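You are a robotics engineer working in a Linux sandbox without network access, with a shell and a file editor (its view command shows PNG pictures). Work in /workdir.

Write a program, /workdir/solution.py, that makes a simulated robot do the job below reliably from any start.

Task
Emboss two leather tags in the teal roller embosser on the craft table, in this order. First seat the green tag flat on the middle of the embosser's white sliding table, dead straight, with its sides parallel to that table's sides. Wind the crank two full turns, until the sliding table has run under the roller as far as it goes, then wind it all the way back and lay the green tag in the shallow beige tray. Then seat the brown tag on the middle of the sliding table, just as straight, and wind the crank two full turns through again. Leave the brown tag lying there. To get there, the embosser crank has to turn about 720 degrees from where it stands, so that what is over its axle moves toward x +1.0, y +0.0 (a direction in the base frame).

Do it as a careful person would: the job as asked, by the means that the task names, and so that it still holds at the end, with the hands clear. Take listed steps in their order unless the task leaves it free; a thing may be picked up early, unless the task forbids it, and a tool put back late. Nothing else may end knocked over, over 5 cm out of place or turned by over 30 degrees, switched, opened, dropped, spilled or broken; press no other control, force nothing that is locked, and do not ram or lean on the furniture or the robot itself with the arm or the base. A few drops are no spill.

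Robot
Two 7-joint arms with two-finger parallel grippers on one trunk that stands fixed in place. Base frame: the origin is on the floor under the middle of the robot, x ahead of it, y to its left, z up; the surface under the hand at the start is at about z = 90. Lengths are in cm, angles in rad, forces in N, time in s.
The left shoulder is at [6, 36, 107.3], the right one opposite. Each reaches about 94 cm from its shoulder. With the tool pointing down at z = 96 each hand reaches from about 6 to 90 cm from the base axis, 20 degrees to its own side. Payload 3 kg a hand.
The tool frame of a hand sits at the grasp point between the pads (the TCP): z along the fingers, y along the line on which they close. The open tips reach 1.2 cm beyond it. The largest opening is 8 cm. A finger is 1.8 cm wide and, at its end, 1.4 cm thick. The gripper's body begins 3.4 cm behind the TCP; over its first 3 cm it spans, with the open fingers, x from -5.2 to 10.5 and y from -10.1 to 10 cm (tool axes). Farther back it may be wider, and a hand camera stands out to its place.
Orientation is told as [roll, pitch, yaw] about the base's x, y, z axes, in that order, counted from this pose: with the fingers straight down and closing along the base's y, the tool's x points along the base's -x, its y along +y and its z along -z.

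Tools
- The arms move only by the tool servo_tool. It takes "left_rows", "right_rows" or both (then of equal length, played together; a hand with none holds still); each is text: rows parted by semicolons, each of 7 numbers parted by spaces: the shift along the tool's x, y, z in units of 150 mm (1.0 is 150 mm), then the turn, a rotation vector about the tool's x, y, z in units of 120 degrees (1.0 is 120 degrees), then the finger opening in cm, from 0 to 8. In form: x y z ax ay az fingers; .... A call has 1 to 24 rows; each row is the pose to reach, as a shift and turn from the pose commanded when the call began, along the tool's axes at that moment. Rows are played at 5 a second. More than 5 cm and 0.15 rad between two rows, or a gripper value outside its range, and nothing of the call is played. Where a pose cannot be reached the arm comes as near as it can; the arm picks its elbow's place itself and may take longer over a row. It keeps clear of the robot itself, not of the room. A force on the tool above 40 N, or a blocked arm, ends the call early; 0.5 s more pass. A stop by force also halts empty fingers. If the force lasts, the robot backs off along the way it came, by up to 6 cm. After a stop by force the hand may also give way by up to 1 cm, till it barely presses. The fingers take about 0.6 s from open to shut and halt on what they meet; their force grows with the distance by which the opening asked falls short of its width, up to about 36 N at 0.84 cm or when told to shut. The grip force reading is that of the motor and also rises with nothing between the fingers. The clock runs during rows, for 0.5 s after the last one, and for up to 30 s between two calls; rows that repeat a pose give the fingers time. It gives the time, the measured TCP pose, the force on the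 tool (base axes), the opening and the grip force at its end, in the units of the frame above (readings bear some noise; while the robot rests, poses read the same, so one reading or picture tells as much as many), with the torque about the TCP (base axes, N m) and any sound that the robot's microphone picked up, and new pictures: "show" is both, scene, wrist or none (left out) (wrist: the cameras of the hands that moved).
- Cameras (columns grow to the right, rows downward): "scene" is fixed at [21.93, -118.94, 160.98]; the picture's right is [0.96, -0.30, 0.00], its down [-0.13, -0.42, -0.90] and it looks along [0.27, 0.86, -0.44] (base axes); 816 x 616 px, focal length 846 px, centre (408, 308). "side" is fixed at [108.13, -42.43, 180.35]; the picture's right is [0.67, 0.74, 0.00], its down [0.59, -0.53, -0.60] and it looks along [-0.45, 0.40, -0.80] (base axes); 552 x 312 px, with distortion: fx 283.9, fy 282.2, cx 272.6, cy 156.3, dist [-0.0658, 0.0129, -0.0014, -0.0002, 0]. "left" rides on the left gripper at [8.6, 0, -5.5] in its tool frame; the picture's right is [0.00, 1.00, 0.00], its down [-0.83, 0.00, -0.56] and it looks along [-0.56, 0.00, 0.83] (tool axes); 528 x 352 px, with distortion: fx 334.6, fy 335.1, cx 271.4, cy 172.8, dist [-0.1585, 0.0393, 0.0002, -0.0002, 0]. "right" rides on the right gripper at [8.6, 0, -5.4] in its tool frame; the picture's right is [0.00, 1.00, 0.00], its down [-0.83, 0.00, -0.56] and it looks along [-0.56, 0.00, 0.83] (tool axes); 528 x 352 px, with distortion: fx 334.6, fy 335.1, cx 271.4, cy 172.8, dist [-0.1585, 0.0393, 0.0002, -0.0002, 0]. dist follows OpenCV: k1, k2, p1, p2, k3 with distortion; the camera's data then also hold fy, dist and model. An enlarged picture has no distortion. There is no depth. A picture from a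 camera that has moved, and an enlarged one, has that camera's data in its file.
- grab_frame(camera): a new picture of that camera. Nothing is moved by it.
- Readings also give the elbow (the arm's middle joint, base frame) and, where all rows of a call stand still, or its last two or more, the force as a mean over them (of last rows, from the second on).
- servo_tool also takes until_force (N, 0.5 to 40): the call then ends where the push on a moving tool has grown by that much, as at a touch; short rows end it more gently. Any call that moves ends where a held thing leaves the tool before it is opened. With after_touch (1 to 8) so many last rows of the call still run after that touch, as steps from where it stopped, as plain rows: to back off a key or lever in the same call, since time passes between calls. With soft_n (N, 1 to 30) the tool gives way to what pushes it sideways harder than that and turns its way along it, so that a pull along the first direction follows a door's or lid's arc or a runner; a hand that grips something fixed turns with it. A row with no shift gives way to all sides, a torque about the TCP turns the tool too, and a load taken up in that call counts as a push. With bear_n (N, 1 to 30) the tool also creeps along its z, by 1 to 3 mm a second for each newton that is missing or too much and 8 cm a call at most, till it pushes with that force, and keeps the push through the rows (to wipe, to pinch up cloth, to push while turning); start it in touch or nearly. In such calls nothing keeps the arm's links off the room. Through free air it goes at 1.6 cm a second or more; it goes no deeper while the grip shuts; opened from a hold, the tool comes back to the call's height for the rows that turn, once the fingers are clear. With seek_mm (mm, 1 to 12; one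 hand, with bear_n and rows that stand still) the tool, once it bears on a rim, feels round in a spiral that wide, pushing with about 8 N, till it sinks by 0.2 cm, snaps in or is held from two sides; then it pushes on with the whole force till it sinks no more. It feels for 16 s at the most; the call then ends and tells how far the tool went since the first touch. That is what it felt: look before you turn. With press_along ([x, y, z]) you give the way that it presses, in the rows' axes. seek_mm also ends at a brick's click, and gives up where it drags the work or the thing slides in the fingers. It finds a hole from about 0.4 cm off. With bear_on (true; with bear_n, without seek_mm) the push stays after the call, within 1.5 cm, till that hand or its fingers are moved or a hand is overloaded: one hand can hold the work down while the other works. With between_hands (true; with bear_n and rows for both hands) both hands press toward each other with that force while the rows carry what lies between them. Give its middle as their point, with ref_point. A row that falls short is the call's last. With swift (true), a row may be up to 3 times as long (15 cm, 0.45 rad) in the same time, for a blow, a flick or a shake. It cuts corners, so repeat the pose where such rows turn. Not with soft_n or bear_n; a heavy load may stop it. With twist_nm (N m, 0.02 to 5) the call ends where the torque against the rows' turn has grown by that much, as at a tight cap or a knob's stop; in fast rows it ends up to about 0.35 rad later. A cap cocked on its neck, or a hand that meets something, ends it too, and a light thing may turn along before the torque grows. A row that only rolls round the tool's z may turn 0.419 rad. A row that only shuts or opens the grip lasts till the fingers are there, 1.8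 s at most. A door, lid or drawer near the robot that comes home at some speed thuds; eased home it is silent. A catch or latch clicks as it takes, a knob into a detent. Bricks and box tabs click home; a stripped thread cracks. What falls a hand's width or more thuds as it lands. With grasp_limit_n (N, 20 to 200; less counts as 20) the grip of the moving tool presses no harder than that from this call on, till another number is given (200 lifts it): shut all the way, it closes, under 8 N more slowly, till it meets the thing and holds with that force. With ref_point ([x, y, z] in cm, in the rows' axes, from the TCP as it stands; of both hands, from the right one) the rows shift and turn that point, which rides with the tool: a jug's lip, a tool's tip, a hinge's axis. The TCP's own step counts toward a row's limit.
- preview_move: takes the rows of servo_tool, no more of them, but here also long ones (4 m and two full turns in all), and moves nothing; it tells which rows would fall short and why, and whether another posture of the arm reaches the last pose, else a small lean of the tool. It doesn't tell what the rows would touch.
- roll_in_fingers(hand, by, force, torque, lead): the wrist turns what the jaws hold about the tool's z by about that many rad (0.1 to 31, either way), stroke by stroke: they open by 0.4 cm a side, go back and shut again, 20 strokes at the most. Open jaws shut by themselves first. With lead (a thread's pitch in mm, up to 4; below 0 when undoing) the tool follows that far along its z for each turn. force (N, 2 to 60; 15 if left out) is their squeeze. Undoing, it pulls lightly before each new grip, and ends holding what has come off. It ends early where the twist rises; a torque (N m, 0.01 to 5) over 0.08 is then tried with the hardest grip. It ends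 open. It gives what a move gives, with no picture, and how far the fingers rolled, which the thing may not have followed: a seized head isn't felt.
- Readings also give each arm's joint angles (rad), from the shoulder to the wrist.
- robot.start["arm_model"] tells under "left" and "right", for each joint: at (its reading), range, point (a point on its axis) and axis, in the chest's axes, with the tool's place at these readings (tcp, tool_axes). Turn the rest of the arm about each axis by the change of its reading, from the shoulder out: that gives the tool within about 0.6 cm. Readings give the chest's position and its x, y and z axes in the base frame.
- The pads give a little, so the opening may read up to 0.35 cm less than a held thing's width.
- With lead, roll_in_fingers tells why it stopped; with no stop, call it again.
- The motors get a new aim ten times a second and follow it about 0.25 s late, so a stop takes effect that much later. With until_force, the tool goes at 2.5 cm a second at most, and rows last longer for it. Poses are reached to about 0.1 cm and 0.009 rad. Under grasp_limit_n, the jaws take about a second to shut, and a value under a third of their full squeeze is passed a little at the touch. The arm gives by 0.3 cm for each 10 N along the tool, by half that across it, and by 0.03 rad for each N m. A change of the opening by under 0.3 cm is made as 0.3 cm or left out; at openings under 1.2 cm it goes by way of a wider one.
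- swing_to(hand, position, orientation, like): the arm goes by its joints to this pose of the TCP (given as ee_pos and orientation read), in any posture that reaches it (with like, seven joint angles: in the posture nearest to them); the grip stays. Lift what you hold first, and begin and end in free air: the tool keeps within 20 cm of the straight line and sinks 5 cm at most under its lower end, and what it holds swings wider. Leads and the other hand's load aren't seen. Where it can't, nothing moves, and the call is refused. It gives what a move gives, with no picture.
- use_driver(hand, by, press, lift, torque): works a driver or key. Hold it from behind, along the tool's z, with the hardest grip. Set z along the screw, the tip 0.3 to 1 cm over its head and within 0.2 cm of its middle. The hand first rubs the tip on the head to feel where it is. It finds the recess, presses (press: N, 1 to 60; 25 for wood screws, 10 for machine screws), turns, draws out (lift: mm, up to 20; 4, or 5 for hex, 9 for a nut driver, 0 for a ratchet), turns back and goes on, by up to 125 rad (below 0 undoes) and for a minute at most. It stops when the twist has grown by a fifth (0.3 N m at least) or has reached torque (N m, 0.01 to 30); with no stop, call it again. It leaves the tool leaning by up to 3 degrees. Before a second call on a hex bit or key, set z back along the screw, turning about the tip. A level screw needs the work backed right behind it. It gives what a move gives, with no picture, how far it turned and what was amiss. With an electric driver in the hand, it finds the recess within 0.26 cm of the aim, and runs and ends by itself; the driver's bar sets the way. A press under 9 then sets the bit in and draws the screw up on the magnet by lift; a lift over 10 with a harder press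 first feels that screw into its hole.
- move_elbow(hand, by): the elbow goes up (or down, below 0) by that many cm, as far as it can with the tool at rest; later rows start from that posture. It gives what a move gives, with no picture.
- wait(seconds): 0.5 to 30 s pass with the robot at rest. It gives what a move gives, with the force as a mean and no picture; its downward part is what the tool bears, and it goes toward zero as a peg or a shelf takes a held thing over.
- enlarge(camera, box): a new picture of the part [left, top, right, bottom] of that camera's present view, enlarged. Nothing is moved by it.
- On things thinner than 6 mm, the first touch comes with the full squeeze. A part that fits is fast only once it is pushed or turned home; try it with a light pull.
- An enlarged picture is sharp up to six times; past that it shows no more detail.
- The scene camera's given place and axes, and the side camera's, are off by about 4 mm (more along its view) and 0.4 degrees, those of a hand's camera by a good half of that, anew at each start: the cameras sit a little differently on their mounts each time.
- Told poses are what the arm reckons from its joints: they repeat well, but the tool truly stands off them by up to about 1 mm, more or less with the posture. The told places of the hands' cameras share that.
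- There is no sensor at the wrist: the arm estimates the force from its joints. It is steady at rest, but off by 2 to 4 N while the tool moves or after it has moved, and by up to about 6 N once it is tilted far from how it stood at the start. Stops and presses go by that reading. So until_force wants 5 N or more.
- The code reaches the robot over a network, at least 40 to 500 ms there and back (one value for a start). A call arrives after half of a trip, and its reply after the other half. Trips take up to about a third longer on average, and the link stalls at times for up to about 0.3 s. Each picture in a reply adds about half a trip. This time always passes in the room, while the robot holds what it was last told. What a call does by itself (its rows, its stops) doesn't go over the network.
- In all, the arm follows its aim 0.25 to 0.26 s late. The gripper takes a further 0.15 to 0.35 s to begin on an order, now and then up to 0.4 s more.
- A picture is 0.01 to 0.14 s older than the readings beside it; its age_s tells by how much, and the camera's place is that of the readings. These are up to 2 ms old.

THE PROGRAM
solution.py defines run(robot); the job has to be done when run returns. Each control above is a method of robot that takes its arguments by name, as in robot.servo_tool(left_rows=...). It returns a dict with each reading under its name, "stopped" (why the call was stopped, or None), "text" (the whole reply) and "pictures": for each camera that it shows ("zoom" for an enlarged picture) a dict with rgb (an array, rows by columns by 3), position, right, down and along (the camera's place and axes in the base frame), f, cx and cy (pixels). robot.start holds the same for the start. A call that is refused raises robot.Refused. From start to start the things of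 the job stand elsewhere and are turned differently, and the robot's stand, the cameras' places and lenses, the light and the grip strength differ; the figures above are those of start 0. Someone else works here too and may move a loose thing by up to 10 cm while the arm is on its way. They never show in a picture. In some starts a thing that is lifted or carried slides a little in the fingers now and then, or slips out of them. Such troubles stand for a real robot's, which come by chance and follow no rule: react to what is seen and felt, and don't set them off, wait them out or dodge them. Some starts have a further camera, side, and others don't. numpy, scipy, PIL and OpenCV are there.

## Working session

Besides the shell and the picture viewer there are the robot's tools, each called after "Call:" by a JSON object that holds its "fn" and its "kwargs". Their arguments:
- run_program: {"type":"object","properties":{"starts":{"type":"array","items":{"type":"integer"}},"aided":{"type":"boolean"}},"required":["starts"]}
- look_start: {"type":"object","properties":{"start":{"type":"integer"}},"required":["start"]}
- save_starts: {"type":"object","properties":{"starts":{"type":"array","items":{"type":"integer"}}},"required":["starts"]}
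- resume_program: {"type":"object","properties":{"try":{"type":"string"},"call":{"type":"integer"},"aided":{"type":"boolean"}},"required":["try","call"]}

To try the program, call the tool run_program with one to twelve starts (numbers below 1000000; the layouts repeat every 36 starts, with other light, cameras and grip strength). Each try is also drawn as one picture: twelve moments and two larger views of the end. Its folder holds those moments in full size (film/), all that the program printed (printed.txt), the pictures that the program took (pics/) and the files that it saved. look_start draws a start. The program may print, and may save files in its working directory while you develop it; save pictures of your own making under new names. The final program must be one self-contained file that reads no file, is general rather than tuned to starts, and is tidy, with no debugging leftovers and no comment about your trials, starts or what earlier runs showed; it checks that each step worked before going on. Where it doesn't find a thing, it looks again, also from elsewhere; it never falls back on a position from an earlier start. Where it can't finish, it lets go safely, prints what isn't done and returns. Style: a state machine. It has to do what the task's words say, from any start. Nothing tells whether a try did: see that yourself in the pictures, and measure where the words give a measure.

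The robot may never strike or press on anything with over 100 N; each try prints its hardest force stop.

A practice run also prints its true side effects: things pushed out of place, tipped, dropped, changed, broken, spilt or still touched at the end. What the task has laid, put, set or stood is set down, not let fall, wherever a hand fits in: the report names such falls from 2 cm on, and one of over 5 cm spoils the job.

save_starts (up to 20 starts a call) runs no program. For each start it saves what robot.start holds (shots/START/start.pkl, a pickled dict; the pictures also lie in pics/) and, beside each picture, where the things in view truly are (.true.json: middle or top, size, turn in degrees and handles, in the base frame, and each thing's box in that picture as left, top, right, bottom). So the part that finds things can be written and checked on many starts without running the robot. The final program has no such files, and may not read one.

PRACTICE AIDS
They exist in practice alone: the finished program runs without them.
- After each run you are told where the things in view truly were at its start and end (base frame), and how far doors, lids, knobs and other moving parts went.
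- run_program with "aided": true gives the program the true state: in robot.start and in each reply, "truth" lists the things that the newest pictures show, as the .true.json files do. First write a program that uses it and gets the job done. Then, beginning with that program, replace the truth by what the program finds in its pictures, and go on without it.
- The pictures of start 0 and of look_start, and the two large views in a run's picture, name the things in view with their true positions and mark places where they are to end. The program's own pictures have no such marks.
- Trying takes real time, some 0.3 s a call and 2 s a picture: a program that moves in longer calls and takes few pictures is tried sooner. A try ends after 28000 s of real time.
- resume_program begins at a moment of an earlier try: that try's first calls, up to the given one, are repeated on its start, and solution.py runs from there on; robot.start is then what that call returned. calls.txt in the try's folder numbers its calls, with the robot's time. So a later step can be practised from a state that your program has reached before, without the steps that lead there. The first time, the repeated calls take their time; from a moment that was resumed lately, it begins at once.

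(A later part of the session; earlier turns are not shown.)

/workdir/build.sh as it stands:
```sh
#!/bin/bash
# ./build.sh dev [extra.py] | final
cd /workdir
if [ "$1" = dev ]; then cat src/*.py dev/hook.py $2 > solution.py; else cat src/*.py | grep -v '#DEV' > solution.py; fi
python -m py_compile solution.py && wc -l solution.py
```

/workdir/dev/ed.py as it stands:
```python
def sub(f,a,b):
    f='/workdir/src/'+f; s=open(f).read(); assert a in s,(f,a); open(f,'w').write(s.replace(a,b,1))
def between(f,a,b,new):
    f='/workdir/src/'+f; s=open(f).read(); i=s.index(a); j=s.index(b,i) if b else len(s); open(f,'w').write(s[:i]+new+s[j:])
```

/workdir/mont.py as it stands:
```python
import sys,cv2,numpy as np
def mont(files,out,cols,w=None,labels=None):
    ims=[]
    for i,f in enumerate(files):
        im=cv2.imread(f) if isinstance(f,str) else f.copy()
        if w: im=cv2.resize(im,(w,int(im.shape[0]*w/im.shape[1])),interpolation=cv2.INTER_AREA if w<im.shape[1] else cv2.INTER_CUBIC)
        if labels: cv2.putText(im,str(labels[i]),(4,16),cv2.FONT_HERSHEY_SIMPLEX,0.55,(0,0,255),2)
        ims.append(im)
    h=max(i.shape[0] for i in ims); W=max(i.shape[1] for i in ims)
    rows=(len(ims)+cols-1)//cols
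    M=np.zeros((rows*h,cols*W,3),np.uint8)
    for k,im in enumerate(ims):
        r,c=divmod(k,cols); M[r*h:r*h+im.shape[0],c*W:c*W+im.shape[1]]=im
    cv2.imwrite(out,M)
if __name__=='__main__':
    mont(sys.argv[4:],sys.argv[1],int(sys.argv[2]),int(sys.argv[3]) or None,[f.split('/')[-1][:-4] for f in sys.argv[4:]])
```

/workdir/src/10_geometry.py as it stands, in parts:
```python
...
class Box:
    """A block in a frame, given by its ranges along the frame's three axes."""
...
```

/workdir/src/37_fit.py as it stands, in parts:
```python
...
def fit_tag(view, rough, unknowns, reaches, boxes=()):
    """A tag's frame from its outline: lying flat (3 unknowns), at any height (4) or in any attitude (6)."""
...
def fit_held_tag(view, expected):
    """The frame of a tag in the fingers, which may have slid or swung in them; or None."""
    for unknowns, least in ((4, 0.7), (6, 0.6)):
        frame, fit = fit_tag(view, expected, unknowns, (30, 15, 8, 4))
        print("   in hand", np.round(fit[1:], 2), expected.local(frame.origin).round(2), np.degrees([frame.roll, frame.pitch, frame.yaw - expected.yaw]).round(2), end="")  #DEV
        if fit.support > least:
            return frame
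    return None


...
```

```bash
cd /workdir; cat src/60* src/70*
```

```text
# ---------------------------------------------------------------- choosing poses

GRASP_GAP, DRAG_GAP, PINCH_GAP = 7.7, 1.6, 4.5
HOVER, HIGH_HOVER = 2.5, 5.5
CAGE_GAP, CAGE_OPEN, CAGE_DEPTH, CAGE_SIDE, CAGE_LIFT = 0.8, 5.0, 2.0, -19.4, 5.3
PINCH_HEIGHT = 2.8
LOOK_ANGLE = 0.47

# A hand's move of a tag from one pose of contact to another, and the frame that the tag has then.
Plan = namedtuple("Plan", "cost side start end goal")


def pose_cost(side, poses, gap, boxes, lift=HOVER):
    """How awkward each pose is; infinite where it, or the pose over it, is out of reach or lacks room."""
    poses = within_twist(side, poses)
    spare = np.minimum(spare_reach(side, poses), spare_reach(side, raised(poses, lift)))
    cost, near = np.full(len(poses), np.inf), spare >= 0
    if near.any():
        free = room(side, poses[near], hand_balls(gap), boxes)
        cost[near] = np.where(free > 0.35, 2 * np.maximum(1.8 - free, 0) ** 2, np.inf)
    return cost + 0.3 * np.maximum(2 - spare, 0) + 0.3 * np.abs(poses[:, 5] - azimuth(side, poses))


def tip_poses(points, yaws, pitches):
    """Hand poses whose fingertips rest on the points."""
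    poses = np.zeros((len(points), 6))
    poses[:, 4], poses[:, 5] = pitches, yaws
    poses[:, :3] = points + TIP * hand_axes(poses)[:, :, 2]
    poses[:, 2] += FINGER_HALF * np.abs(np.sin(poses[:, 4]))
    return poses


def hold_poses(tag, holds):
    """Hand poses that hold a tag across its width; a hold is (turn, offset along the tag, pitch)."""
    turn, offset, pitch = holds.T
    local = tip_poses(np.outer(offset * np.cos(turn), [1, 0, 0]), turn, pitch)
    return np.c_[tag.world(local[:, :3]), Rotation.from_matrix(tag.axes @ hand_axes(local)).as_euler("xyz")]


def higher_than(boxes, z):
    return [box for box in boxes if box.corners()[:, 2].max() > z + 0.1]


def plan_carry(tag, goals, boxes, sides, near=None):
    """The best way to take a tag to one of the goals, each a (cost, frame) pair; or None.
    A hold that is near a given pose is preferred."""
    holds = grid((0, np.pi), (0, -1.2, 1.2, -2.3, 2.3, -3.2, 3.2), (0, -0.08, -0.16, -0.25, 0.12))
    around = boxes if tag.tilt > LEAN else higher_than(boxes, tag.origin[2])
    picks, plans = hold_poses(tag, holds), []
    for side in sides if abs(tag.roll) < 0.2 else ():
        pick_cost = pose_cost(side, picks, GRASP_GAP, around)
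        pick_cost += 0.15 * holds[:, 1] ** 2 + 12 * np.abs(holds[:, 2])
        if near is not None:
            pick_cost += np.minimum(2 * stretch(within_twist(side, near), within_twist(side, picks)), 3)
        for goal_cost, goal in goals:
            usable = np.argsort(pick_cost)[:min(np.isfinite(pick_cost).sum(), max(240 // len(goals), 4))]
            if len(usable):
                puts = hold_poses(goal, holds[usable] * [0, 1, 1])
                cost = pick_cost[usable] + pose_cost(side, puts, GRASP_GAP, higher_than(boxes, goal.origin[2]))
                cost += 0.4 * np.abs(within_twist(side, puts) - within_twist(side, picks[usable]))[:, 5]
                best = np.argmin(cost)
                plans.append(Plan(cost[best] + goal_cost, side, picks[usable[best]], puts[best], goal))
    return cheapest(plans)


def cheapest(plans):
    return min((plan for plan in plans if np.isfinite(plan.cost)), key=lambda plan: plan.cost, default=None)


def footprint(size, height):
    x, y = size[:2] / 2
    return np.vstack([grid(span(-x, x, 1), (-y, y), [height]), grid((-x, x), span(-y, y, 1), [height])])


def slides_freely(frame, move, points, boxes):
    """Whether a thing's footprint can make a move (dx, dy, dyaw) without closing in on a block."""
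    path = np.array([frame.moved(*move * share).world(points) for share in span(0, 1, 0.1)])
    for box in boxes:
        free = box.distance(path).min(1)
        if free.min() < min(0.8, free[0] - 0.05):
            return False
    return True


def plan_drag(tag, goals, boxes, sides, supported, lift):
    """A drag with the fingertips to a spot from which the tag can be carried to a goal; or None."""
    blocks = higher_than(boxes, tag.origin[2])
    touches = grid((0, -2.5, 2.5), (0, -1.5, 1.5), np.radians(np.arange(0, 360, 30)), (0, -0.18, -0.35))
    starts = tip_poses(tag.world(np.c_[touches[:, :2], np.full(len(touches), TAG[2])]), *touches[:, 2:].T)
    manner = 0.5 * np.hypot(*touches[:, :2].T) - 2 * touches[:, 3]
    start_costs = {side: manner + pose_cost(side, starts, DRAG_GAP, blocks, lift) for side in sides}
    plans = []
    for length in (3, 5, 7, 10, 13, 17, 22):
        for shift in (length * heading(angle) for angle in np.radians(np.arange(0, 360, 30))):
            moved = tag.moved(*shift[:2])
            free = min(box.distance(moved.world(footprint(TAG, 0.2))).min() for box in blocks)
            if not (free > 1 and supported(moved.origin) and slides_freely(tag, shift, footprint(TAG / 2, 0.2), blocks)):
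                continue
            carry = plan_carry(moved, goals, boxes, sides)
            for side in sides if carry else ():
                usable = np.argsort(start_costs[side])[:12]
                ends = starts[usable] + np.r_[shift, 0, 0, 0]
                cost = start_costs[side][usable] + pose_cost(side, ends, DRAG_GAP, blocks)
                best = np.argmin(cost)
                plans.append(Plan(cost[best] + carry.cost + 0.25 * length, side, starts[usable[best]], ends[best], moved))
        best = cheapest(plans)
        if best and best.cost < 0.6 * length + 3:
            break
    return cheapest(plans)


def crank_poses(side, embosser, angles, lift=0.0):
    """Hand poses with the crank's handle in the hollow behind the pads, leaning only as far as the reach needs."""
    angles, lift = np.broadcast_arrays(np.atleast_1d(np.asarray(angles, float)), lift)
    leans = np.arange(0, 0.55, 0.005).repeat(2) * np.tile([1, -1], 110)
    poses = np.zeros((len(angles), len(leans), 6))
    poses[..., 3], poses[..., 5] = leans, embosser.yaw + np.pi / 2
    ups = hand_axes(poses[0])[:, :, 2]
    handles = embosser.world(handle_place(angles) + [0, CAGE_SIDE, 0])
    poses[..., :3] = handles[:, None] + (lift - CAGE_DEPTH)[:, None, None] * ups
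    poses = within_twist(side, poses)
    fits = (spare_reach(side, poses.reshape(-1, 6)) >= 0).reshape(poses.shape[:2])
    return poses[np.arange(len(angles)), fits.argmax(1)] if fits.any(1).all() else None


def plan_crank(embosser, boxes, sides):
    """Which hand winds the crank, and the balls that it and the handle sweep near the table; or None."""
    angles, options = np.radians(np.arange(0, 360, 6)), []
    for side in sides:
        poses = crank_poses(side, embosser, angles)
        if poses is None or crank_poses(side, embosser, angles, CAGE_LIFT) is None:
            continue
        if room(side, poses, hand_balls(CAGE_GAP), boxes).min() > 0.35:
            options.append((np.abs(poses[:, 3]).max() - 0.002 * spare_reach(side, poses).min(), side, poses))
    if not options:
        return None
    _, side, poses = min(options, key=lambda option: option[0])
    centres, radii = arm_balls(side, poses, hand_balls(CAGE_GAP))
    handle = [embosser.world(handle_place(angles) + [0, v, 0]) for v in span(HANDLE_END + 0.8, HANDLE_ROOT + 0.8, 1)]
    sweep = np.vstack([np.c_[centres.reshape(-1, 3), np.tile(radii, len(poses))],
                       np.c_[np.vstack(handle), np.full(len(handle) * len(angles), HANDLE_RADIUS)]])
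    return side, sweep[sweep[:, 2] - sweep[:, 3] < TABLE + TRAY[2] + 0.6]


def room_for_crank(tray, sweep):
    """How far the tray stays to the side of what the crank and its hand sweep."""
    return (tray_block(tray).distance(np.c_[sweep[:, :2], np.full(len(sweep), TABLE + 2)]) - sweep[:, 3]).min()


def pinch_poses(tray, pinches):
    """Hand poses that pinch the tray's wall; a pinch is (x, y, turn, pitch) in the tray's frame."""
    points = tray.world(np.c_[pinches[:, :2], np.full(len(pinches), PINCH_HEIGHT)])
    return np.c_[points, np.zeros(len(pinches)), pinches[:, 3], tray.yaw + pinches[:, 2]]


def move_size(moves):
    """How far moves (dx, dy, dyaw) take the tray's walls."""
    return np.hypot(moves[..., 0], moves[..., 1]) + 9 * np.abs(moves[..., 2])


def tray_moves():
    moves = grid(span(-15, 15, 1), span(-15, 15, 1), np.radians(np.arange(-75, 76, 12.5)))
    return moves[np.argsort(move_size(moves))]


def clearing_moves(tray, sweep, clutter):
    """Moves that take the tray out of the crank's sweep: the short ones that keep off the clutter come first."""
    clutter, others = clutter[tray_block(tray).distance(clutter) > 1.2], []
    for move in tray_moves():
        goal = tray.moved(*move)
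        if room_for_crank(goal, sweep) > 1.6:
            others.append(move)
            if tray_block(goal).distance(clutter).min(initial=np.inf) > 1.0:
                yield others.pop()
            while others and move_size(move) > move_size(others[0]) + 8:
                yield others.pop(0)
    yield from others


def plan_slide(tray, moves, fixed, boxes, sides, on_table):
    """The first of the moves that a hand can slide the tray by, with the hand's side and poses; or None."""
    x, y = TRAY[:2] / 2 - TRAY_SHEET / 2
    pinches = np.vstack([grid((0, -4, 4, -8, 8), (-y, y), (0, np.pi), (0, -0.12)),
                         grid((-x, x), (0, -3, 3, -6, 6), (-np.pi / 2, np.pi / 2), (0, -0.12))])
    manner = 0.1 * np.abs(pinches[:, :2]).min(1) - 10 * pinches[:, 3]
    start_costs = {side: manner + pose_cost(side, pinch_poses(tray, pinches), PINCH_GAP, boxes, 3.5) for side in sides}
    for move in moves:
        if not (on_table(tray.moved(*move).origin) and slides_freely(tray, move, footprint(TRAY, 0.2), fixed)):
            continue
        shares = span(0, 1, 0.4 / max(np.hypot(*move[:2]) + 14 * abs(move[2]), 0.4))
        options = []
        for side in sides:
            for index in np.argsort(start_costs[side])[:min(np.isfinite(start_costs[side]).sum(), 16)]:
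                poses = np.vstack([pinch_poses(tray.moved(*move * share), pinches[[index]]) for share in shares])
                poses = within_twist(side, poses)
                if np.abs(np.diff(poses[:, 5])).max() < 1:
                    cost = pose_cost(side, poses[::-4], PINCH_GAP, boxes, 3.5).max() + start_costs[side][index]
                    options.append((cost, side, poses))
        cost, side, poses = min(options, key=lambda option: option[0], default=(np.inf, None, None))
        if np.isfinite(cost):
            return move, side, poses
    return None


def look_poses(target, looks):
    """Hand poses that show the target in the open part of the picture; a look is (distance, pitch, yaw)."""
    poses = np.c_[np.zeros((len(looks), 4)), looks[:, 1:]]
    lines = looks[:, :1] * [np.sin(LOOK_ANGLE), 0, -np.cos(LOOK_ANGLE)] + LENS
    poses[:, :3] = target - np.einsum("nij,nj->ni", hand_axes(poses), lines)
    return poses


# ---------------------------------------------------------------- the bench: what is known, looking and travelling

class Bench:
    """What the robot knows about the things on the table, and the moves that every step needs."""

    def __init__(self, robot):
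        self.robot = robot
        self.hands = {side: Hand(robot, name) for name, side in SIDES.items()}
        self.parked = set()
        self.embosser = self.press = self.tray = None
        self.tags = {}
        self.crank = 0.0
        self.table_points = []
        self.clutter = np.zeros((0, 3))

    # What stands where

    @property
    def seat(self):
        return Frame(self.embosser.world([SEAT, 0, PLATE]), self.embosser.yaw)

    def machines(self):
        blocks = press_blocks(self.press) if self.press else []
        if self.embosser:
            blocks += embosser_blocks(self.embosser, TRAVEL * self.crank / FULL_WIND)
        return blocks

    def blocks(self, but=()):
        """All that the arms have to keep clear of, leaving out the named things."""
        blocks = [Box(Frame((0, 0, TABLE), 0), (-200, 200), (-200, 200), (-5, 0)), *self.machines()]
        if self.embosser and "crank" not in but:
            blocks += crank_blocks(self.embosser, self.crank)
        if self.tray and "tray" not in but:
            blocks += tray_walls(self.tray)
        return blocks + [tag_block(tag) for colour, tag in self.tags.items() if colour not in but]

    def stands_on_table(self, block):
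        self.table_points.extend(block.corners()[:, :2])

    def on_table(self, point, margin=2.0):
        """Whether a point lies among the things that stand on the table, so that it is on the table too."""
        hull = cv2.convexHull(np.array(self.table_points, np.float32))
        return cv2.pointPolygonTest(hull, (float(point[0]), float(point[1])), True) > -margin

    def in_tray(self, point, margin=0.0):
        return self.tray is not None and np.all(np.abs(self.tray.local(point)[:2]) < TRAY[:2] / 2 - margin)

    def on_plate(self, point):
        return np.all(np.abs(self.seat.local(point)[:2]) < [6.0, PLATE_SIDE])

    def flat_under(self, frame):
        """The frame of a tag that lies flat on whatever is under the given one."""
        level = PLATE if self.on_plate(frame.origin) else TRAY_FLOOR * self.in_tray(frame.origin)
        return Frame([*frame.origin[:2], TABLE + level], frame.yaw)

    def move_tray(self, frame):
        """Notes that the tray has gone to another place, with what lies in it."""
        for colour, tag in self.tags.items():
            if self.in_tray(tag.origin):
                self.tags[colour] = frame.outer(self.tray.inner(tag))
        self.tray = frame

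    # Moving

    def travel(self, hand, goal, gap=None, but=(), comfort=3.0):
        """Takes a hand to a pose through free air, with the other hand out of the way."""
        self.park(self.hands[-hand.side])
        if not self.go(hand, goal, gap, but, comfort):
            raise Stuck(f"no clear way for the {hand.name} hand")

    def go(self, hand, goal, gap=None, but=(), comfort=3.0):
        balls = np.vstack([hand.balls, hand_balls(hand.gap if gap is None else gap)[:6]])
        rows = route(hand.side, hand.pose, within_twist(hand.side, goal), balls, self.blocks(but), comfort,
                     hand.laden)
        if rows is None:
            return False
        self.parked.discard(hand.side)
        if not hand.follow(rows, gap):
            raise Stuck(f"the {hand.name} hand was stopped on its way")
        return True

    def park(self, hand):
        if hand.side in self.parked:
            return
        for outward, radius in itertools.product((0.3, 0.6, 0.0, 0.9), (40, 33)):
            yaw = hand.side * outward
            pose = np.r_[(shoulder_of(hand.side) + radius * heading(yaw))[:2], TABLE + 38, 0, 0, yaw]
            if room(hand.side, pose, hand.balls, self.blocks())[0] > 5 and self.go(hand, pose):
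                self.parked.add(hand.side)
                return
        raise Stuck(f"no place to park the {hand.name} hand")

    # Looking

    def room_views(self):
        names = [name for name in self.robot.start["pictures"] if name not in SIDES]
        return [View(self.robot.grab_frame(camera=name)["pictures"][name]) for name in names]

    def hidden_share(self, eye, target):
        """How much of the ground round a target the machines would hide from the eye."""
        points = target + grid((-4, 0, 4), (-4, 0, 4), [TAG[2]])
        return np.mean(np.any([box.hides(eye, points) for box in self.machines()], 0))

    def look_at(self, target, distance, yaws=None, sides=(1, -1)):
        """Brings a hand's camera to bear on a point; gives the hand and what it sees."""
        options = []
        for side in sides:
            hand = self.hands[side]
            facing = azimuth(side, target) + np.array([0, -0.6, 0.6]) if yaws is None else yaws
            looks = grid((distance, 0.8 * distance), (0.3, 0.15, 0, -0.2, -0.4), facing)
            poses = within_twist(side, look_poses(target, looks))
            cost = (pose_cost(side, poses, OPEN, self.blocks(), 0) + 10 * (1 - looks[:, 0] / distance)
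                    + 4 * (0.3 - looks[:, 1]) + 0.03 * stretch(hand.pose, poses)
                    + 3 * np.maximum(4 - room(side, poses, hand_balls(OPEN), self.blocks()), 0)
                    + [20 * self.hidden_share(hand_frame(pose).world(LENS), target) for pose in poses])
            options += [(value, side, pose) for value, pose in zip(cost, poses) if np.isfinite(value)]
        for _, side, pose in sorted(options, key=lambda option: option[0])[:6]:
            hand = self.hands[side]
            self.park(self.hands[-side])
            if self.go(hand, pose, OPEN):
                return hand, hand.view()
        raise Stuck("no pose to look from")

    def see_plate(self, view, boxes=()):
        rough, _ = match_looks([view], EMBOSSER_LOOKS, self.embosser.origin, 28, 0.35,
                               self.embosser.yaw + np.radians(np.arange(-12, 13, 1.5)))
        fits = [fit_plate(view, start, boxes) for start in (self.embosser, rough)]
        frame, fit = min(fits, key=lambda pair: pair[1].scatter)
        print("   plate", np.round(fit[1:], 2), end="")  #DEV
        if fit.support < 0.7 or fit.count < 120:
            return False
        self.embosser = frame
        return True

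    def see_tray(self, views, centre, radius):
        frame, score = find_tray(views, self.machines(), centre, radius)
        print("   tray score %.2f" % score, end="")  #DEV
        if score < 0.3:
            return False
        if self.tray:
            frame = Frame(frame.origin, self.tray.yaw + wrap(frame.yaw - self.tray.yaw, np.pi))
        self.tray = frame
        return True

    def look_at_tray(self, sides=(1, -1)):
        """Measures the tray from above, and looks for it all around if it has gone."""
        for _ in range(2):
            aim = self.tray.origin
            _, view = self.look_at(aim, 44, sides=sides)
            if self.see_tray([view], aim, 30) and np.linalg.norm(self.tray.origin - aim) < 6:
                self.note_clutter(view)
                return view
            self.see_tray([view, *self.room_views()], aim, 45)
        raise Stuck("the tray is not to be seen")

    def note_clutter(self, view):
        known = [*self.blocks(), tray_block(self.tray)]
        self.clutter = np.vstack([self.clutter, find_clutter(view, self.tray.origin, known)])

    def tag_matches(self, views, colour, centre, radius, step):
        """Where a tag's colour shows, on the table or in the tray and on the white table; the best first."""
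        matches = []
        for level in (0, PLATE):
            hiding = higher_than(self.machines(), TABLE + level)
            rough, score = match_tag(views, colour, level, hiding, centre, radius, step)
            if score > 0.35 and (self.on_plate(rough.origin) or not level):
                matches.append((score, self.flat_under(rough)))
        return sorted(matches, key=lambda match: -match[0])

    def spot_tag(self, views, colour, centre, radius):
        """Notes roughly where a tag shows in the views."""
        matches = self.tag_matches(views, colour, centre, radius, 0.5)
        if matches:
            self.tags[colour] = matches[0][1]
        return bool(matches)

    def see_tag(self, view, colour, centre, radius):
        """Measures a tag by its outline."""
        for _, rough in self.tag_matches([view], colour, centre, radius, 0.25):
            frame = fit_lying_tag(view, rough, higher_than(self.machines(), rough.origin[2]))
            if frame:
                self.tags[colour] = frame
                return True
        return False
```

```bash
cd /workdir; cat src/80*; cat dev/hook.py dev/drop.py
```

```text
# ---------------------------------------------------------------- the state machine

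Step = namedtuple("Step", "state colour target text")
STEPS = [Step("survey", None, None, "find the embosser, the tray and the tags"),
         Step("find_tag", "green", "seat", "seat the green tag on the sliding table"),
         Step("clear_tray", None, FULL_WIND, "wind the green tag through"),
         Step("clear_tray", None, 0.0, "wind the sliding table back"),
         Step("find_tag", "green", "tray", "lay the green tag in the tray"),
         Step("find_tag", "brown", "seat", "seat the brown tag on the sliding table"),
         Step("clear_tray", None, FULL_WIND, "wind the brown tag through"),
         Step("return_tray", None, None, "put the tray back where it stood")]
MOST_VISITS, MOST_SETBACKS = 16, 6
TOUCH = 6.0


class Job:
    """Each state is a method that does one part of the work, checks it and names the next state."""

    def __init__(self, robot):
        self.bench = Bench(robot)
        self.steps = list(STEPS)
        self.visits = Counter()
        self.views = []
        self.hand = self.plan = None
        self.caged = False
        self.tray_shift = np.zeros(3)

    @property
    def step(self):
        return self.steps[0]

    def run(self):
        state = "first_look"
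        while state:
            self.visits[state] += 1
            try:
                if self.visits[state] > MOST_VISITS:
                    raise Stuck(f"{state} keeps failing")
                state = getattr(self, state)()
            except Slipped:
                state = "lost_tag"
            except (Stuck, self.bench.robot.Refused) as trouble:
                print(f"Setback in {state}: {trouble}")
                self.visits["setbacks"] += 1
                if state == "finish":
                    break
                state = "recover" if self.visits["setbacks"] < MOST_SETBACKS else "finish"
        for step in self.steps:
            print(f"Not done: {step.text}.")

    def step_done(self):
        print(f"Done: {self.steps.pop(0).text}.")
        self.visits.clear()
        return self.step.state if self.steps else "finish"

    def recover(self):
        self.let_go()
        return self.step.state

    def finish(self):
        self.let_go()
        for hand in sorted(self.bench.hands.values(), key=lambda hand: hand is not self.hand):
            self.bench.park(hand)

    def let_go(self):
        """Frees the working hand: sets a held tag down, if it can where it was taken from, opens and lifts."""
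        hand = self.hand
        if self.caged:
            self.leave_crank()
        elif hand:
            if hand.laden:
                hand.move(raised(hand.pose, 1), 0.5, until_force=15)
                self.bench.go(hand, raised(self.plan.start, HOVER), but=[self.step.colour], comfort=2.0)
                hand.move(raised(hand.pose, TABLE + TIP - 0.3 - hand.pose[2]), 0.25, until_force=TOUCH)
                self.release_tag()
            hand.grip(min(max(hand.gap + 1.5, PINCH_GAP), OPEN), grasp_limit_n=200)
            hand.move(raised(hand.pose, 3), 0.5, until_force=15)

    # Finding the things

    def first_look(self):
        bench = self.bench
        pictures = bench.robot.start["pictures"]
        self.views = [View(picture) for name, picture in pictures.items() if name not in SIDES]
        for hand in bench.hands.values():
            hand.calibrate(pictures[hand.name])
            self.views.append(hand.view(pictures[hand.name]))
        return "survey"

    def survey(self):
        bench = self.bench
        bench.embosser = find_embosser(self.views)
        if bench.embosser is None:
            return "look_around"
        bench.press = find_press(self.views, bench.embosser)
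        _, crank_side = bench.look_at(bench.embosser.world([-3, -38, 0]), 46)
        self.views.append(crank_side)
        bench.press = find_press([crank_side, *self.views], bench.embosser)
        self.views.append(bench.look_at(bench.seat.origin, 26, [bench.embosser.yaw])[1])
        if not bench.see_plate(self.views[-1]):
            raise Stuck("the white table's edges are not clear")
        if bench.press:
            press, fit = fit_press(crank_side, Frame(bench.press.origin, bench.embosser.yaw))
            bench.press = press if fit.support > 0.6 else bench.press
        found = [bench.see_tray(self.views, bench.embosser.origin, 65),
                 *(bench.spot_tag(self.views, colour, bench.embosser.origin, 70) for colour in TAG_COLOURS)]
        if not all(found):
            return "look_around"
        bench.note_clutter(crank_side)
        for block in (*bench.machines(), tray_block(bench.tray), *map(tag_block, bench.tags.values())):
            if block.low[2] == 0:
                bench.stands_on_table(block)
        return self.step_done()

    def look_around(self):
        """Takes in another part of the table from high up, with the arms out of the room cameras' way."""
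        bench = self.bench
        spots = ((55, 15), (55, -15), (55, 45), (50, -45), (80, 0), (35, 0))
        self.views.append(bench.look_at(np.r_[spots[self.visits["look_around"] % len(spots)], TABLE], 50)[1])
        self.views += bench.room_views()
        return "survey"

    # Carrying a tag

    def goals(self):
        """Where the step's tag may be laid, each with a cost."""
        bench = self.bench
        if self.step.target == "seat":
            return [(0.0, bench.seat)]
        spots = grid((0, -3, 3, -5.5, 5.5), (0, -2.5, 2.5), [TRAY_FLOOR])
        return [(0.4 * np.hypot(*spot[:2]) + 0.5 * abs(turn), Frame(bench.tray.world(spot), bench.embosser.yaw + turn))
                for spot in spots for turn in np.radians((0, -35, 35, -75, 75))]

    def plan_tag(self, sides=(1, -1), near=None):
        bench, colour = self.bench, self.step.colour
        self.plan = plan_carry(bench.tags[colour], self.goals(), bench.blocks([colour]), sides, near)
        return self.plan

    def find_tag(self):
        """Looks at the tag where it was last known to be.  One whose outline stays unclear there is shifted."""
        bench, colour = self.bench, self.step.colour
        if self.step.target == "tray" and (self.visits["find_tag"] == 1 or self.visits["carry_tag"]):
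            bench.look_at_tray()
        last, plan = bench.tags[colour].origin, self.plan_tag()
        if plan and self.visits["find_tag"] == 1:
            _, view = bench.look_at(last, 27, [plan.start[5]], [plan.side])
        else:
            _, view = bench.look_at(last, 27)
        if bench.see_tag(view, colour, last, 19):
            return "pick_tag"
        if not bench.spot_tag([view], colour, last, 25):
            return "seek_tag"
        if np.linalg.norm((bench.tags[colour].origin - last)[:2]) > 3:
            return "find_tag"
        bench.tags[colour] = bench.tags[colour].moved(dz=2, droll=0.5)
        return "drag_tag"

    def seek_tag(self):
        """Looks for the tag from higher up, each time over another part of the table."""
        bench, colour = self.bench, self.step.colour
        last = bench.tags[colour].origin
        aside = 14 * heading(2.4 * self.visits["seek_tag"]) * (self.visits["seek_tag"] > 1)
        _, view = bench.look_at(last + aside, 45)
        found = bench.spot_tag([view], colour, last, 45) or bench.spot_tag(bench.room_views(), colour, last, 70)
        return "find_tag" if found else "seek_tag"

    def pick_tag(self):
        """Looks once more from just above, lowers the fingertips until they touch, and grips the tag's sides."""
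        bench, colour = self.bench, self.step.colour
        if not self.plan_tag():
            return "drag_tag"
        self.hand = hand = bench.hands[self.plan.side]
        aim = self.plan.start
        bench.travel(hand, raised(aim, HOVER), GRASP_GAP, comfort=2.0)
        if not bench.see_tag(hand.view(), colour, bench.tags[colour].origin, 12):
            return "find_tag"
        if not self.plan_tag([hand.side], aim) or stretch(*within_twist(hand.side, [aim, self.plan.start])) > 1.5:
            return "pick_tag"
        pick = self.plan.start
        hand.move(raised(pick, 1.0), 0.6, until_force=12)
        if hand.move(raised(pick, -0.45), 0.15, until_force=TOUCH):
            hand.move(pick, 0.2)
        print("   touch", (hand.pose - pick)[:3].round(2), hand.force, end="")  #DEV
        if hand.pose[2] > pick[2] + 0.27:
            hand.move(raised(hand.pose, HOVER), 0.6)
            return "find_tag"
        hand.grip(0)
        hand.held = hand_frame(self.plan.end).inner(self.plan.goal)
        hand.move(raised(hand.pose, HOVER), 0.5)
        return "carry_tag"

    def release_tag(self):
        """Notes that the tag lies where the hand had it."""
        self.bench.tags[self.step.colour] = self.bench.flat_under(hand_frame(self.hand.pose).outer(self.hand.held))
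        self.hand.held = None

    def lost_tag(self):
        print("The tag is not in the fingers.")
        self.release_tag()
        self.hand.move(raised(self.hand.pose, 2), 0.5, GRASP_GAP, until_force=15)
        return "find_tag"

    def hover_height(self):
        return HOVER if self.step.target == "seat" else HIGH_HOVER

    def carry_tag(self):
        self.bench.travel(self.hand, raised(self.plan.end, self.hover_height()), but=[self.step.colour], comfort=2.0)
        return "lay_tag"

    def lay_tag(self):
        """Sees how the tag sits in the fingers, lowers it until it touches, and lets go."""
        bench, hand, put = self.bench, self.hand, self.plan.end
        if self.step.target == "seat":
            tag = fit_held_tag(hand.view(), hand_frame(hand.pose).outer(hand.held))
            if tag:
                hand.held = hand_frame(hand.pose).inner(tag)
                aim = bench.seat.outer(tag.inner(hand_frame(hand.pose)))
                put = np.r_[aim.origin, aim.roll, aim.pitch, aim.yaw]
        if hand.move(raised(put, 0.8), 0.5, until_force=12) or hand.pose[2] < put[2] + 1.3:
            hand.move(raised(put, -0.5), 0.15, until_force=TOUCH)
        print("   touch", (hand.pose - within_twist(hand.side, put)).round(3), hand.force, end="")  #DEV
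        if hand.pose[2] > put[2] + 0.7:
            raise Stuck("the tag met something before it was down")
        self.release_tag()
        hand.grip(GRASP_GAP)
        hand.move(raised(hand.pose, self.hover_height()), 0.6)
        return "check_seat" if self.step.target == "seat" else "check_tray"

    def check_seat(self):
        bench, colour = self.bench, self.step.colour
        again = self.visits["check_seat"] - 1
        _, view = bench.look_at(bench.seat.origin, 24 + again, [bench.embosser.yaw], (1, -1) if again else [self.hand.side])
        if not bench.see_plate(view):
            return "check_seat"
        if not bench.see_tag(view, colour, bench.seat.origin, 19):
            return "find_tag"
        tag = bench.tags[colour]
        off = np.linalg.norm(tag.origin - bench.seat.origin)
        askew = np.degrees(abs(wrap(tag.yaw - bench.seat.yaw, np.pi)))
        print(f"The {colour} tag lies {off:.2f} cm off the middle and {askew:.2f} degrees off straight.")
        slack = 1 + 0.4 * again
        return self.step_done() if off < 0.35 * slack and askew < 0.7 * slack and not tag.tilt else "pick_tag"

    def check_tray(self):
        bench, colour = self.bench, self.step.colour
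        view = bench.look_at_tray([self.hand.side])
        seen = bench.see_tag(view, colour, bench.tags[colour].origin, 19)
        tag = bench.tags[colour]
        inside = all(bench.in_tray(corner) for corner in tag_block(tag).corners())
        return self.step_done() if seen and inside and not tag.tilt else "find_tag"

    def drag_tag(self):
        """Draws a tag that leans, or cannot be gripped where it lies, to a better spot with the fingertips."""
        bench, colour = self.bench, self.step.colour
        tag = bench.flat_under(bench.tags[colour])
        lift = HIGH_HOVER + 1 if bench.tags[colour].tilt > LEAN else HOVER
        supported = bench.on_plate if bench.on_plate(tag.origin) else bench.on_table
        plan = plan_drag(tag, self.goals(), bench.blocks([colour]), (1, -1), supported, lift)
        if plan is None:
            raise Stuck(f"the {colour} tag is out of the hands' reach")
        self.hand = hand = bench.hands[plan.side]
        bench.travel(hand, raised(plan.start, lift), DRAG_GAP, comfort=2.0)
        hand.move(raised(plan.start, -0.45), 0.18, until_force=TOUCH)
        print("   touch", (hand.pose - plan.start)[:3].round(2), (plan.end - plan.start)[:2].round(1), end="")  #DEV
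        down = -UP @ hand_axes(hand.pose) @ TOOL_DOWN
        hand.move(hand.pose + plan.end - plan.start, 0.4, bear_n=8, press_along=down.tolist())
        bench.tags[colour] = plan.goal
        hand.move(raised(hand.pose, HOVER), 0.6)
        return "find_tag"

    # The tray

    def slide_tray(self, moves):
        bench = self.bench
        fixed = bench.machines() + [tag_block(tag) for tag in bench.tags.values() if not bench.in_tray(tag.origin)]
        plan = plan_slide(bench.tray, moves, fixed, bench.blocks(["tray"]), (1, -1),
                          lambda point: bench.on_table(point, 6.0))
        if plan is None:
            raise Stuck("the tray cannot be slid")
        move, side, poses = plan
        self.hand = hand = bench.hands[side]
        bench.travel(hand, raised(poses[0], 3.5), PINCH_GAP, comfort=2.0)
        if not hand.move(poses[0], 0.4, until_force=8):
            raise Stuck("the fingers met the tray's rim")
        hand.grip(0, grasp_limit_n=20)
        start, before = hand.pose, bench.tray
        print("   pinch", hand.gap, move.round(2), end="")  #DEV
        if hand.gap < TRAY_SHEET / 3:
            raise Stuck("the fingers missed the tray's wall")
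        if not hand.follow(poses[1:], until_force=15):
            move = move * min(stretch(start, hand.pose) / stretch(poses[0], poses[-1]), 1.0)
        self.tray_shift += move
        bench.move_tray(before.moved(*move))
        hand.grip(3.0, grasp_limit_n=200)
        hand.move(raised(hand.pose, 3.5), 0.6)
        bench.look_at_tray([side])
        surprise = np.r_[(bench.tray.origin - before.origin)[:2], bench.tray.yaw - before.yaw] - move
        print("   surprise", surprise.round(2), end="")  #DEV
        self.tray_shift += surprise

    def clear_tray(self):
        """The handle dips below the tray's rim, so a tray that stands in its way is slid aside for the time."""
        bench = self.bench
        if self.caged:
            return "wind"
        crank = plan_crank(bench.embosser, bench.blocks(["crank", "tray"]), (1, -1))
        if crank is None:
            raise Stuck("the crank is out of the hands' reach")
        if self.visits["clear_tray"] == 1 or self.visits["setbacks"]:
            bench.look_at_tray()
        print("   room %.1f" % room_for_crank(bench.tray, crank[1]), end="")  #DEV
        if room_for_crank(bench.tray, crank[1]) < 0.8:
            self.slide_tray(clearing_moves(bench.tray, crank[1], bench.clutter))
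            return "clear_tray"
        self.hand = bench.hands[crank[0]]
        return "take_crank"

    def return_tray(self):
        bench, tries = self.bench, self.visits["return_tray"]
        if move_size(self.tray_shift) < (0.5 if tries == 1 else 2.5):
            return self.step_done()
        if tries == 1 or self.visits["setbacks"]:
            bench.look_at_tray()
        self.slide_tray(tray_moves() - self.tray_shift)
        return "return_tray"

    # The crank

    def crank_path(self, angles, lift=0.0):
        poses = crank_poses(self.hand.side, self.bench.embosser, angles, lift)
        if poses is None:
            raise Stuck("the crank is out of the hand's reach")
        return poses

    def take_crank(self):
        """Lowers the open fingers round the handle and closes the pads under it, so that it can turn in them."""
        bench, hand = self.bench, self.hand
        way = self.crank_path(bench.crank, span(CAGE_LIFT, 0, 0.4))
        bench.travel(hand, way[0], CAGE_OPEN, comfort=2.0)
        if not hand.follow(way[1:], until_force=8):
            raise Stuck("the fingers met the crank")
        hand.grip(CAGE_GAP)
        self.caged = True
        print("   cage gap", hand.gap, hand.force, end="")  #DEV
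        if hand.gap > CAGE_GAP + 0.6:
            raise Stuck("the pads closed on the handle, not under it")
        return "wind"

    def leave_crank(self):
        self.hand.grip(CAGE_OPEN)
        self.caged = False
        self.hand.follow(self.crank_path(self.bench.crank, span(0, CAGE_LIFT, 0.6)), until_force=15)

    def hand_angle(self, near):
        """The crank angle at which the caging hand stands, counted to the turn that is nearest to near."""
        u, _, height = self.bench.embosser.local(hand_frame(self.hand.pose).world([0, 0, CAGE_DEPTH]))
        return near + wrap(np.arctan2(u, height - AXLE) - near)

    def turn_crank(self, end, step, force):
        """Leads the handle round to an angle.  False if something held it back before."""
        bench = self.bench
        angles = span(bench.crank, end, step)[1:]
        for part in np.array_split(angles, -(-len(angles) // 24)):
            free = self.hand.follow(self.crank_path(part), until_force=force)
            bench.crank = self.hand_angle(part.mean())
            print(" %.0f" % np.degrees(bench.crank), self.hand.force.round(), end="")  #DEV
            if not free:
                return False
        return True

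    def wind(self):
        """Winds on until the sliding table is felt to meet its stop: twice held back at the same angle."""
        bench, target = self.bench, self.step.target
        way = 1 if target else -1
        extra = 4 * (self.visits["wind"] - 1)
        if way * (target - bench.crank) > 0.3 and not self.turn_crank(target - way * 0.2, 0.13, min(15 + extra, 32)):
            return "wind"
        stops = []
        while len(stops) < 2 or abs(stops[-1] - stops[-2]) > 0.035:
            if self.turn_crank(target + way * 0.6, 0.025, min(8 + extra, 20)):
                raise Stuck("the sliding table met no stop")
            stops.append(bench.crank)
        return "check_wind" if way * (bench.crank - target) > -0.03 else "wind"

    def check_wind(self):
        bench, target = self.bench, self.step.target
        travel = plate_travel(self.hand.view(), bench.embosser)
        print("   travel %.1f" % travel, end="")  #DEV
        if abs(travel - TRAVEL * target / FULL_WIND) > 3.5:
            self.leave_crank()
            bench.crank = FULL_WIND * travel / TRAVEL
            raise Stuck("the sliding table did not follow the crank")
        if self.steps[1].state != "clear_tray":
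            self.leave_crank()
        bench.crank = target
        return self.step_done()


def run(robot):
    Job(robot).run()

# ---- dev hook
import pickle as _pk, time as _tm, traceback as _tb
import builtins as _bi
_TR=open('trace.txt','w')
def print(*a,**k):
    k.pop('flush',None); _bi.print(*a,file=_TR,flush=True,**k); t=' '.join(map(str,a)).strip()
    if any(w in t for w in('!!','Setback','Not done','END ',)): _bi.print(t[:230])
np.set_printoptions(suppress=True,linewidth=200)
_LOG={'views':[],'calls':[]}; _ST={'state':'','truth':{}}
class _Spy:
    def __init__(s,r): s._r=r; s.start=r.start; s.Refused=r.Refused; s.t=0; s.n=0
    def __getattr__(s,k):
        f=getattr(s._r,k)
        def g(**kw):
            r=f(**kw); s.n+=1; s.t=r.get('time_s',s.t)
            if k=='servo_tool':
                h='left' if 'left_rows' in kw else 'right'
                pose=np.r_[r[h+'_ee_pos'],r[h+'_orientation']]; e=arm_shape(SIDES[h],pose)[2]
                _LOG['calls'].append(dict(n=s.n,state=_ST['state'],h=h,pose=pose,F=r[h+'_force'],gap=r[h+'_finger_gap'],stop=r['stopped'],q=r[h+'_joint angles'],elbow=r[h+'_elbow'],de=np.linalg.norm(e-r[h+'_elbow']),t=s.t,text=r['text'] if r['stopped'] else ''))
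                if r['stopped'] and 'as much as was asked' not in r['stopped']: print('\n  !!STOP',s.n,r['stopped'][:150],pose.round(2),r[h+'_force'])
            if k=='grab_frame': _ST['truth']=r.get('truth')
            return r
        return g
_oview=Hand.view
_orv=Bench.room_views
def _view(self,picture=None):
    given=picture is not None
    if picture is None: picture=self.robot.grab_frame(camera=self.name)["pictures"][self.name]
    _LOG['views'].append(dict(state=_ST['state'],n=self.robot.n,hand=self.name,pic=picture,pose=self.pose,gap=self.gap,off=self.camera_offset.copy(),truth=_ST['truth']))
    return _oview(self,picture)
Hand.view=_view
def _fr(f): return None if f is None else [round(float(x),2) for x in (*f.origin,np.degrees(f.yaw))]
def _wrap(name):
    f=getattr(Job,name)
    def g(self):
        _ST['state']=name; r=self.bench.robot
        print('\n[%s c%d t%.0f]'%(name,r.n,r.t),end='',flush=True)
        out=f(self); b=self.bench
        if name in('survey','check_seat','check_tray','return_tray','find_tag'): print('\n    E',_fr(b.embosser),'press',_fr(b.press),'tray',_fr(b.tray),{k:_fr(v) for k,v in b.tags.items()},end='')
        return out
    setattr(Job,name,g)
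for _n in 'survey look_around find_tag seek_tag pick_tag lost_tag carry_tag lay_tag check_seat check_tray drag_tag clear_tray return_tray take_crank wind check_wind recover finish'.split(): _wrap(_n)
def run(robot):
    s=_Spy(robot)
    try: Job(s).run()
    finally:
        print('\nEND calls',s.n,'t',s.t,'max elbow dev %.1f'%max([c['de'] for c in _LOG['calls']] or [0]),'cpu %.0f'%_tm.process_time())
        _pk.dump(_LOG,open('log.pkl','wb'))

# ---- dev: drop the tag on purpose near edges to practise recovery
MOST_VISITS=40; MOST_SETBACKS=8
STEPS[:]=[STEPS[0],STEPS[1],STEPS[4],STEPS[5]]
_rng=np.random.default_rng(int(_tm.time())); _oc=Job.carry_tag
def _carry(self):
    b,h=self.bench,self.hand
    if self.visits['drops']>=3: return _oc(self)
    self.visits['drops']+=1
    rows=route(h.side,h.pose,within_twist(h.side,raised(self.plan.end,self.hover_height())),h.balls,b.blocks([self.step.colour]),2.0,True)
    C=np.array([hand_frame(r).outer(h.held).origin for r in rows]); C[:,2]=92
    d=np.min([np.abs(x.distance(C*[1,1,0]+[0,0,z])) for x,z in [(Box(b.embosser,(-19.7,17),(-9.5,9.5),(-50,50)),90),(Box(b.tray,(-13,13),(-10,10),(-50,50)),90)]],0)
    w=np.exp(-(d/2.2)**2)+1e-4; k=_rng.choice(len(rows),p=w/w.sum())
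    b.parked.discard(h.side); h.follow(rows[:k+1]); held=h.held; h.held=None; h.grip(8); h.held=held
    print('\n  DROP at',b.embosser.local(hand_frame(h.pose).outer(held).origin).round(1),end='')
    return 'lost_tag'
Job.carry_tag=_carry
_ov2=Hand.view
def _v2(self,picture=None):
    v=_ov2(self,picture)
    if _ST['state'] in('find_tag','seek_tag') and _ST['truth']:
        print(' T',[(t['centre'],t.get('yaw'),t.get('tilt')) for t in _ST['truth'] if t['name']=='leather tag' and np.linalg.norm(np.array(t['centre'][:2])-self.pose[:2])<16],end='')
    return v
Hand.view=_v2
```

```bash
cd /workdir; cat dev/lib.py | head -60; cat dev/tr.sh; ls runs | tail -20
```

```text
import sys,pickle,time,glob,json
sys.path.insert(0,'/workdir'); sys.path.insert(0,'/workdir/dev')
for _f in sorted(glob.glob('/workdir/src/*.py')): exec(compile(open(_f).read(),_f,'exec'))
from mont import mont
def truth(s):
    import truth as T
    L=T.layout(s)
    if 'tray' not in L:
        for f in glob.glob(f'/workdir/shots/{s}/pics/*.true.json'):
            for t in json.load(open(f))['things']:
                if t['name']=='finished work tray' and 'top' in t: L['tray']=(np.array(t['top'][:2]),np.radians(t['yaw']))
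    o=L['o'].copy(); o[2]=90
    out={'E':Frame(o,L['yaw'])}; out['press']=Frame(out['E'].world([0,-57,0]),L['yaw'])
    if 'tray' in L: out['tray']=Frame([*L['tray'][0],90],L['tray'][1])
    for n,t in zip(('green','brown'),L['tags']): out[n]=Frame([*t['centre'][:2],90],np.radians(t['yaw']+90))
    return out
def start(s): return pickle.load(open(f'/workdir/shots/{s}/start.pkl','rb'))
def start_views(s,cal=True,side=True):
    d=start(s); V={}
    for k,p in d['pictures'].items():
        if k in('left','right'):
            pose=np.r_[d[k+'_ee_pos'],d[k+'_orientation']]; f=hand_frame(pose)
            off=camera_offset(View(p),pose) if cal else np.zeros(3)
            V[k]=View(p,finger_blocks(f,8),f.axes@off)
        elif side or k!='side': V[k]=View(p)
    return V
def diff(a,b,per=2*np.pi):
    if a is None: return None
    return np.r_[b.local(a.origin)[:2],np.degrees(wrap(a.yaw-b.yaw,per))].round(2)
def bgr(v): return np.dstack([v.blue,v.green,v.red]).astype(np.uint8)
def drawboxes(v,boxes,im=None,col=(0,0,255),s=1):
    if im is None: im=cv2.resize(bgr(v),None,fx=s,fy=s,interpolation=cv2.INTER_CUBIC)
    for b in boxes:
        C=b.corners()
        for i in range(8):
            for j in range(i):
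                if bin(i^j).count('1')==1:
                    px,ok=v.project(np.linspace(C[i],C[j],15)); px=(px[ok]+.5)*s-.5
                    if len(px)>1: cv2.polylines(im,[np.round(px*16).astype(np.int32)],False,col,1,cv2.LINE_AA,4)
    return im
def runlog(name):
    d=sorted(glob.glob(f'/workdir/runs/{name}*'),key=len)[0]; L=pickle.load(open(d+'/log.pkl','rb')); L['s']=int(d.split('start')[1]); L['T']=truth(L['s']%36); L['dir']=d
    for w in L['views']:
        f=hand_frame(w['pose']); w['get']=(lambda w=w,f=f:View(w['pic'],finger_blocks(f,w['gap']),f.axes@w['off']))
    return L
np.set_printoptions(suppress=True,linewidth=170)
class FakeRobot:
    start={}
    class Refused(Exception): pass
def F4(a): return Frame(a[:3],np.radians(a[3]))
def fakejob(E,press,tray,tags,step):
    j=Job(FakeRobot()); b=j.bench; b.embosser,b.press,b.tray,b.tags=E,press,tray,dict(tags); j.steps=list(STEPS[step:]); return j
#!/bin/bash
# compact trace
grep -v '^    E ' /workdir/runs/$1/trace.txt | grep -v '^$' | sed 's/\. / /g; s/  */ /g; s/\[ /[/g; s/ t[0-9]*\]/]/; s/\.\]/]/g; s/ tray score [0-9.]*//g; s/The tag is not in the fingers.//' | tr '\n' ' ' | sed 's/\[find_tag/\n[find/g; s/_tag//g; s/\[clear_tray/\n[clear/g' | cut -c1-${2:-330}; echo
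003_start0
004_start0
004_start11
005_start11
005_start34
006_start11
007_start11
008_start11
009_start0
009_start12
009_start13
009_start2
009_start27
009_start34
010_start11
010_start5
```

```bash
cd /workdir; python - <<'EOF'
exec(open('/workdir/dev/ed.py').read())
sub('37_fit.py','''    """The frame of a tag in the fingers, which may have slid or swung in them; or None."""
    for unknowns, least in ((4, 0.7), (6, 0.6)):
        frame, fit = fit_tag(view, expected, unknowns, (30, 15, 8, 4))
''','''    """The frame of a tag in the fingers, which may have slid or swung in them; or None.
    Its far end shows against the roller's pattern and is left out."""
    far_end = Box(expected, (3, 9), (-5, 5), (-1, 1))
    for unknowns, least in ((4, 0.7), (6, 0.6)):
        frame, fit = fit_tag(view, expected, unknowns, (30, 15, 8, 4), [far_end])
''')
EOF
./build.sh dev dev/drop.py
```

```text
1676 solution.py
```

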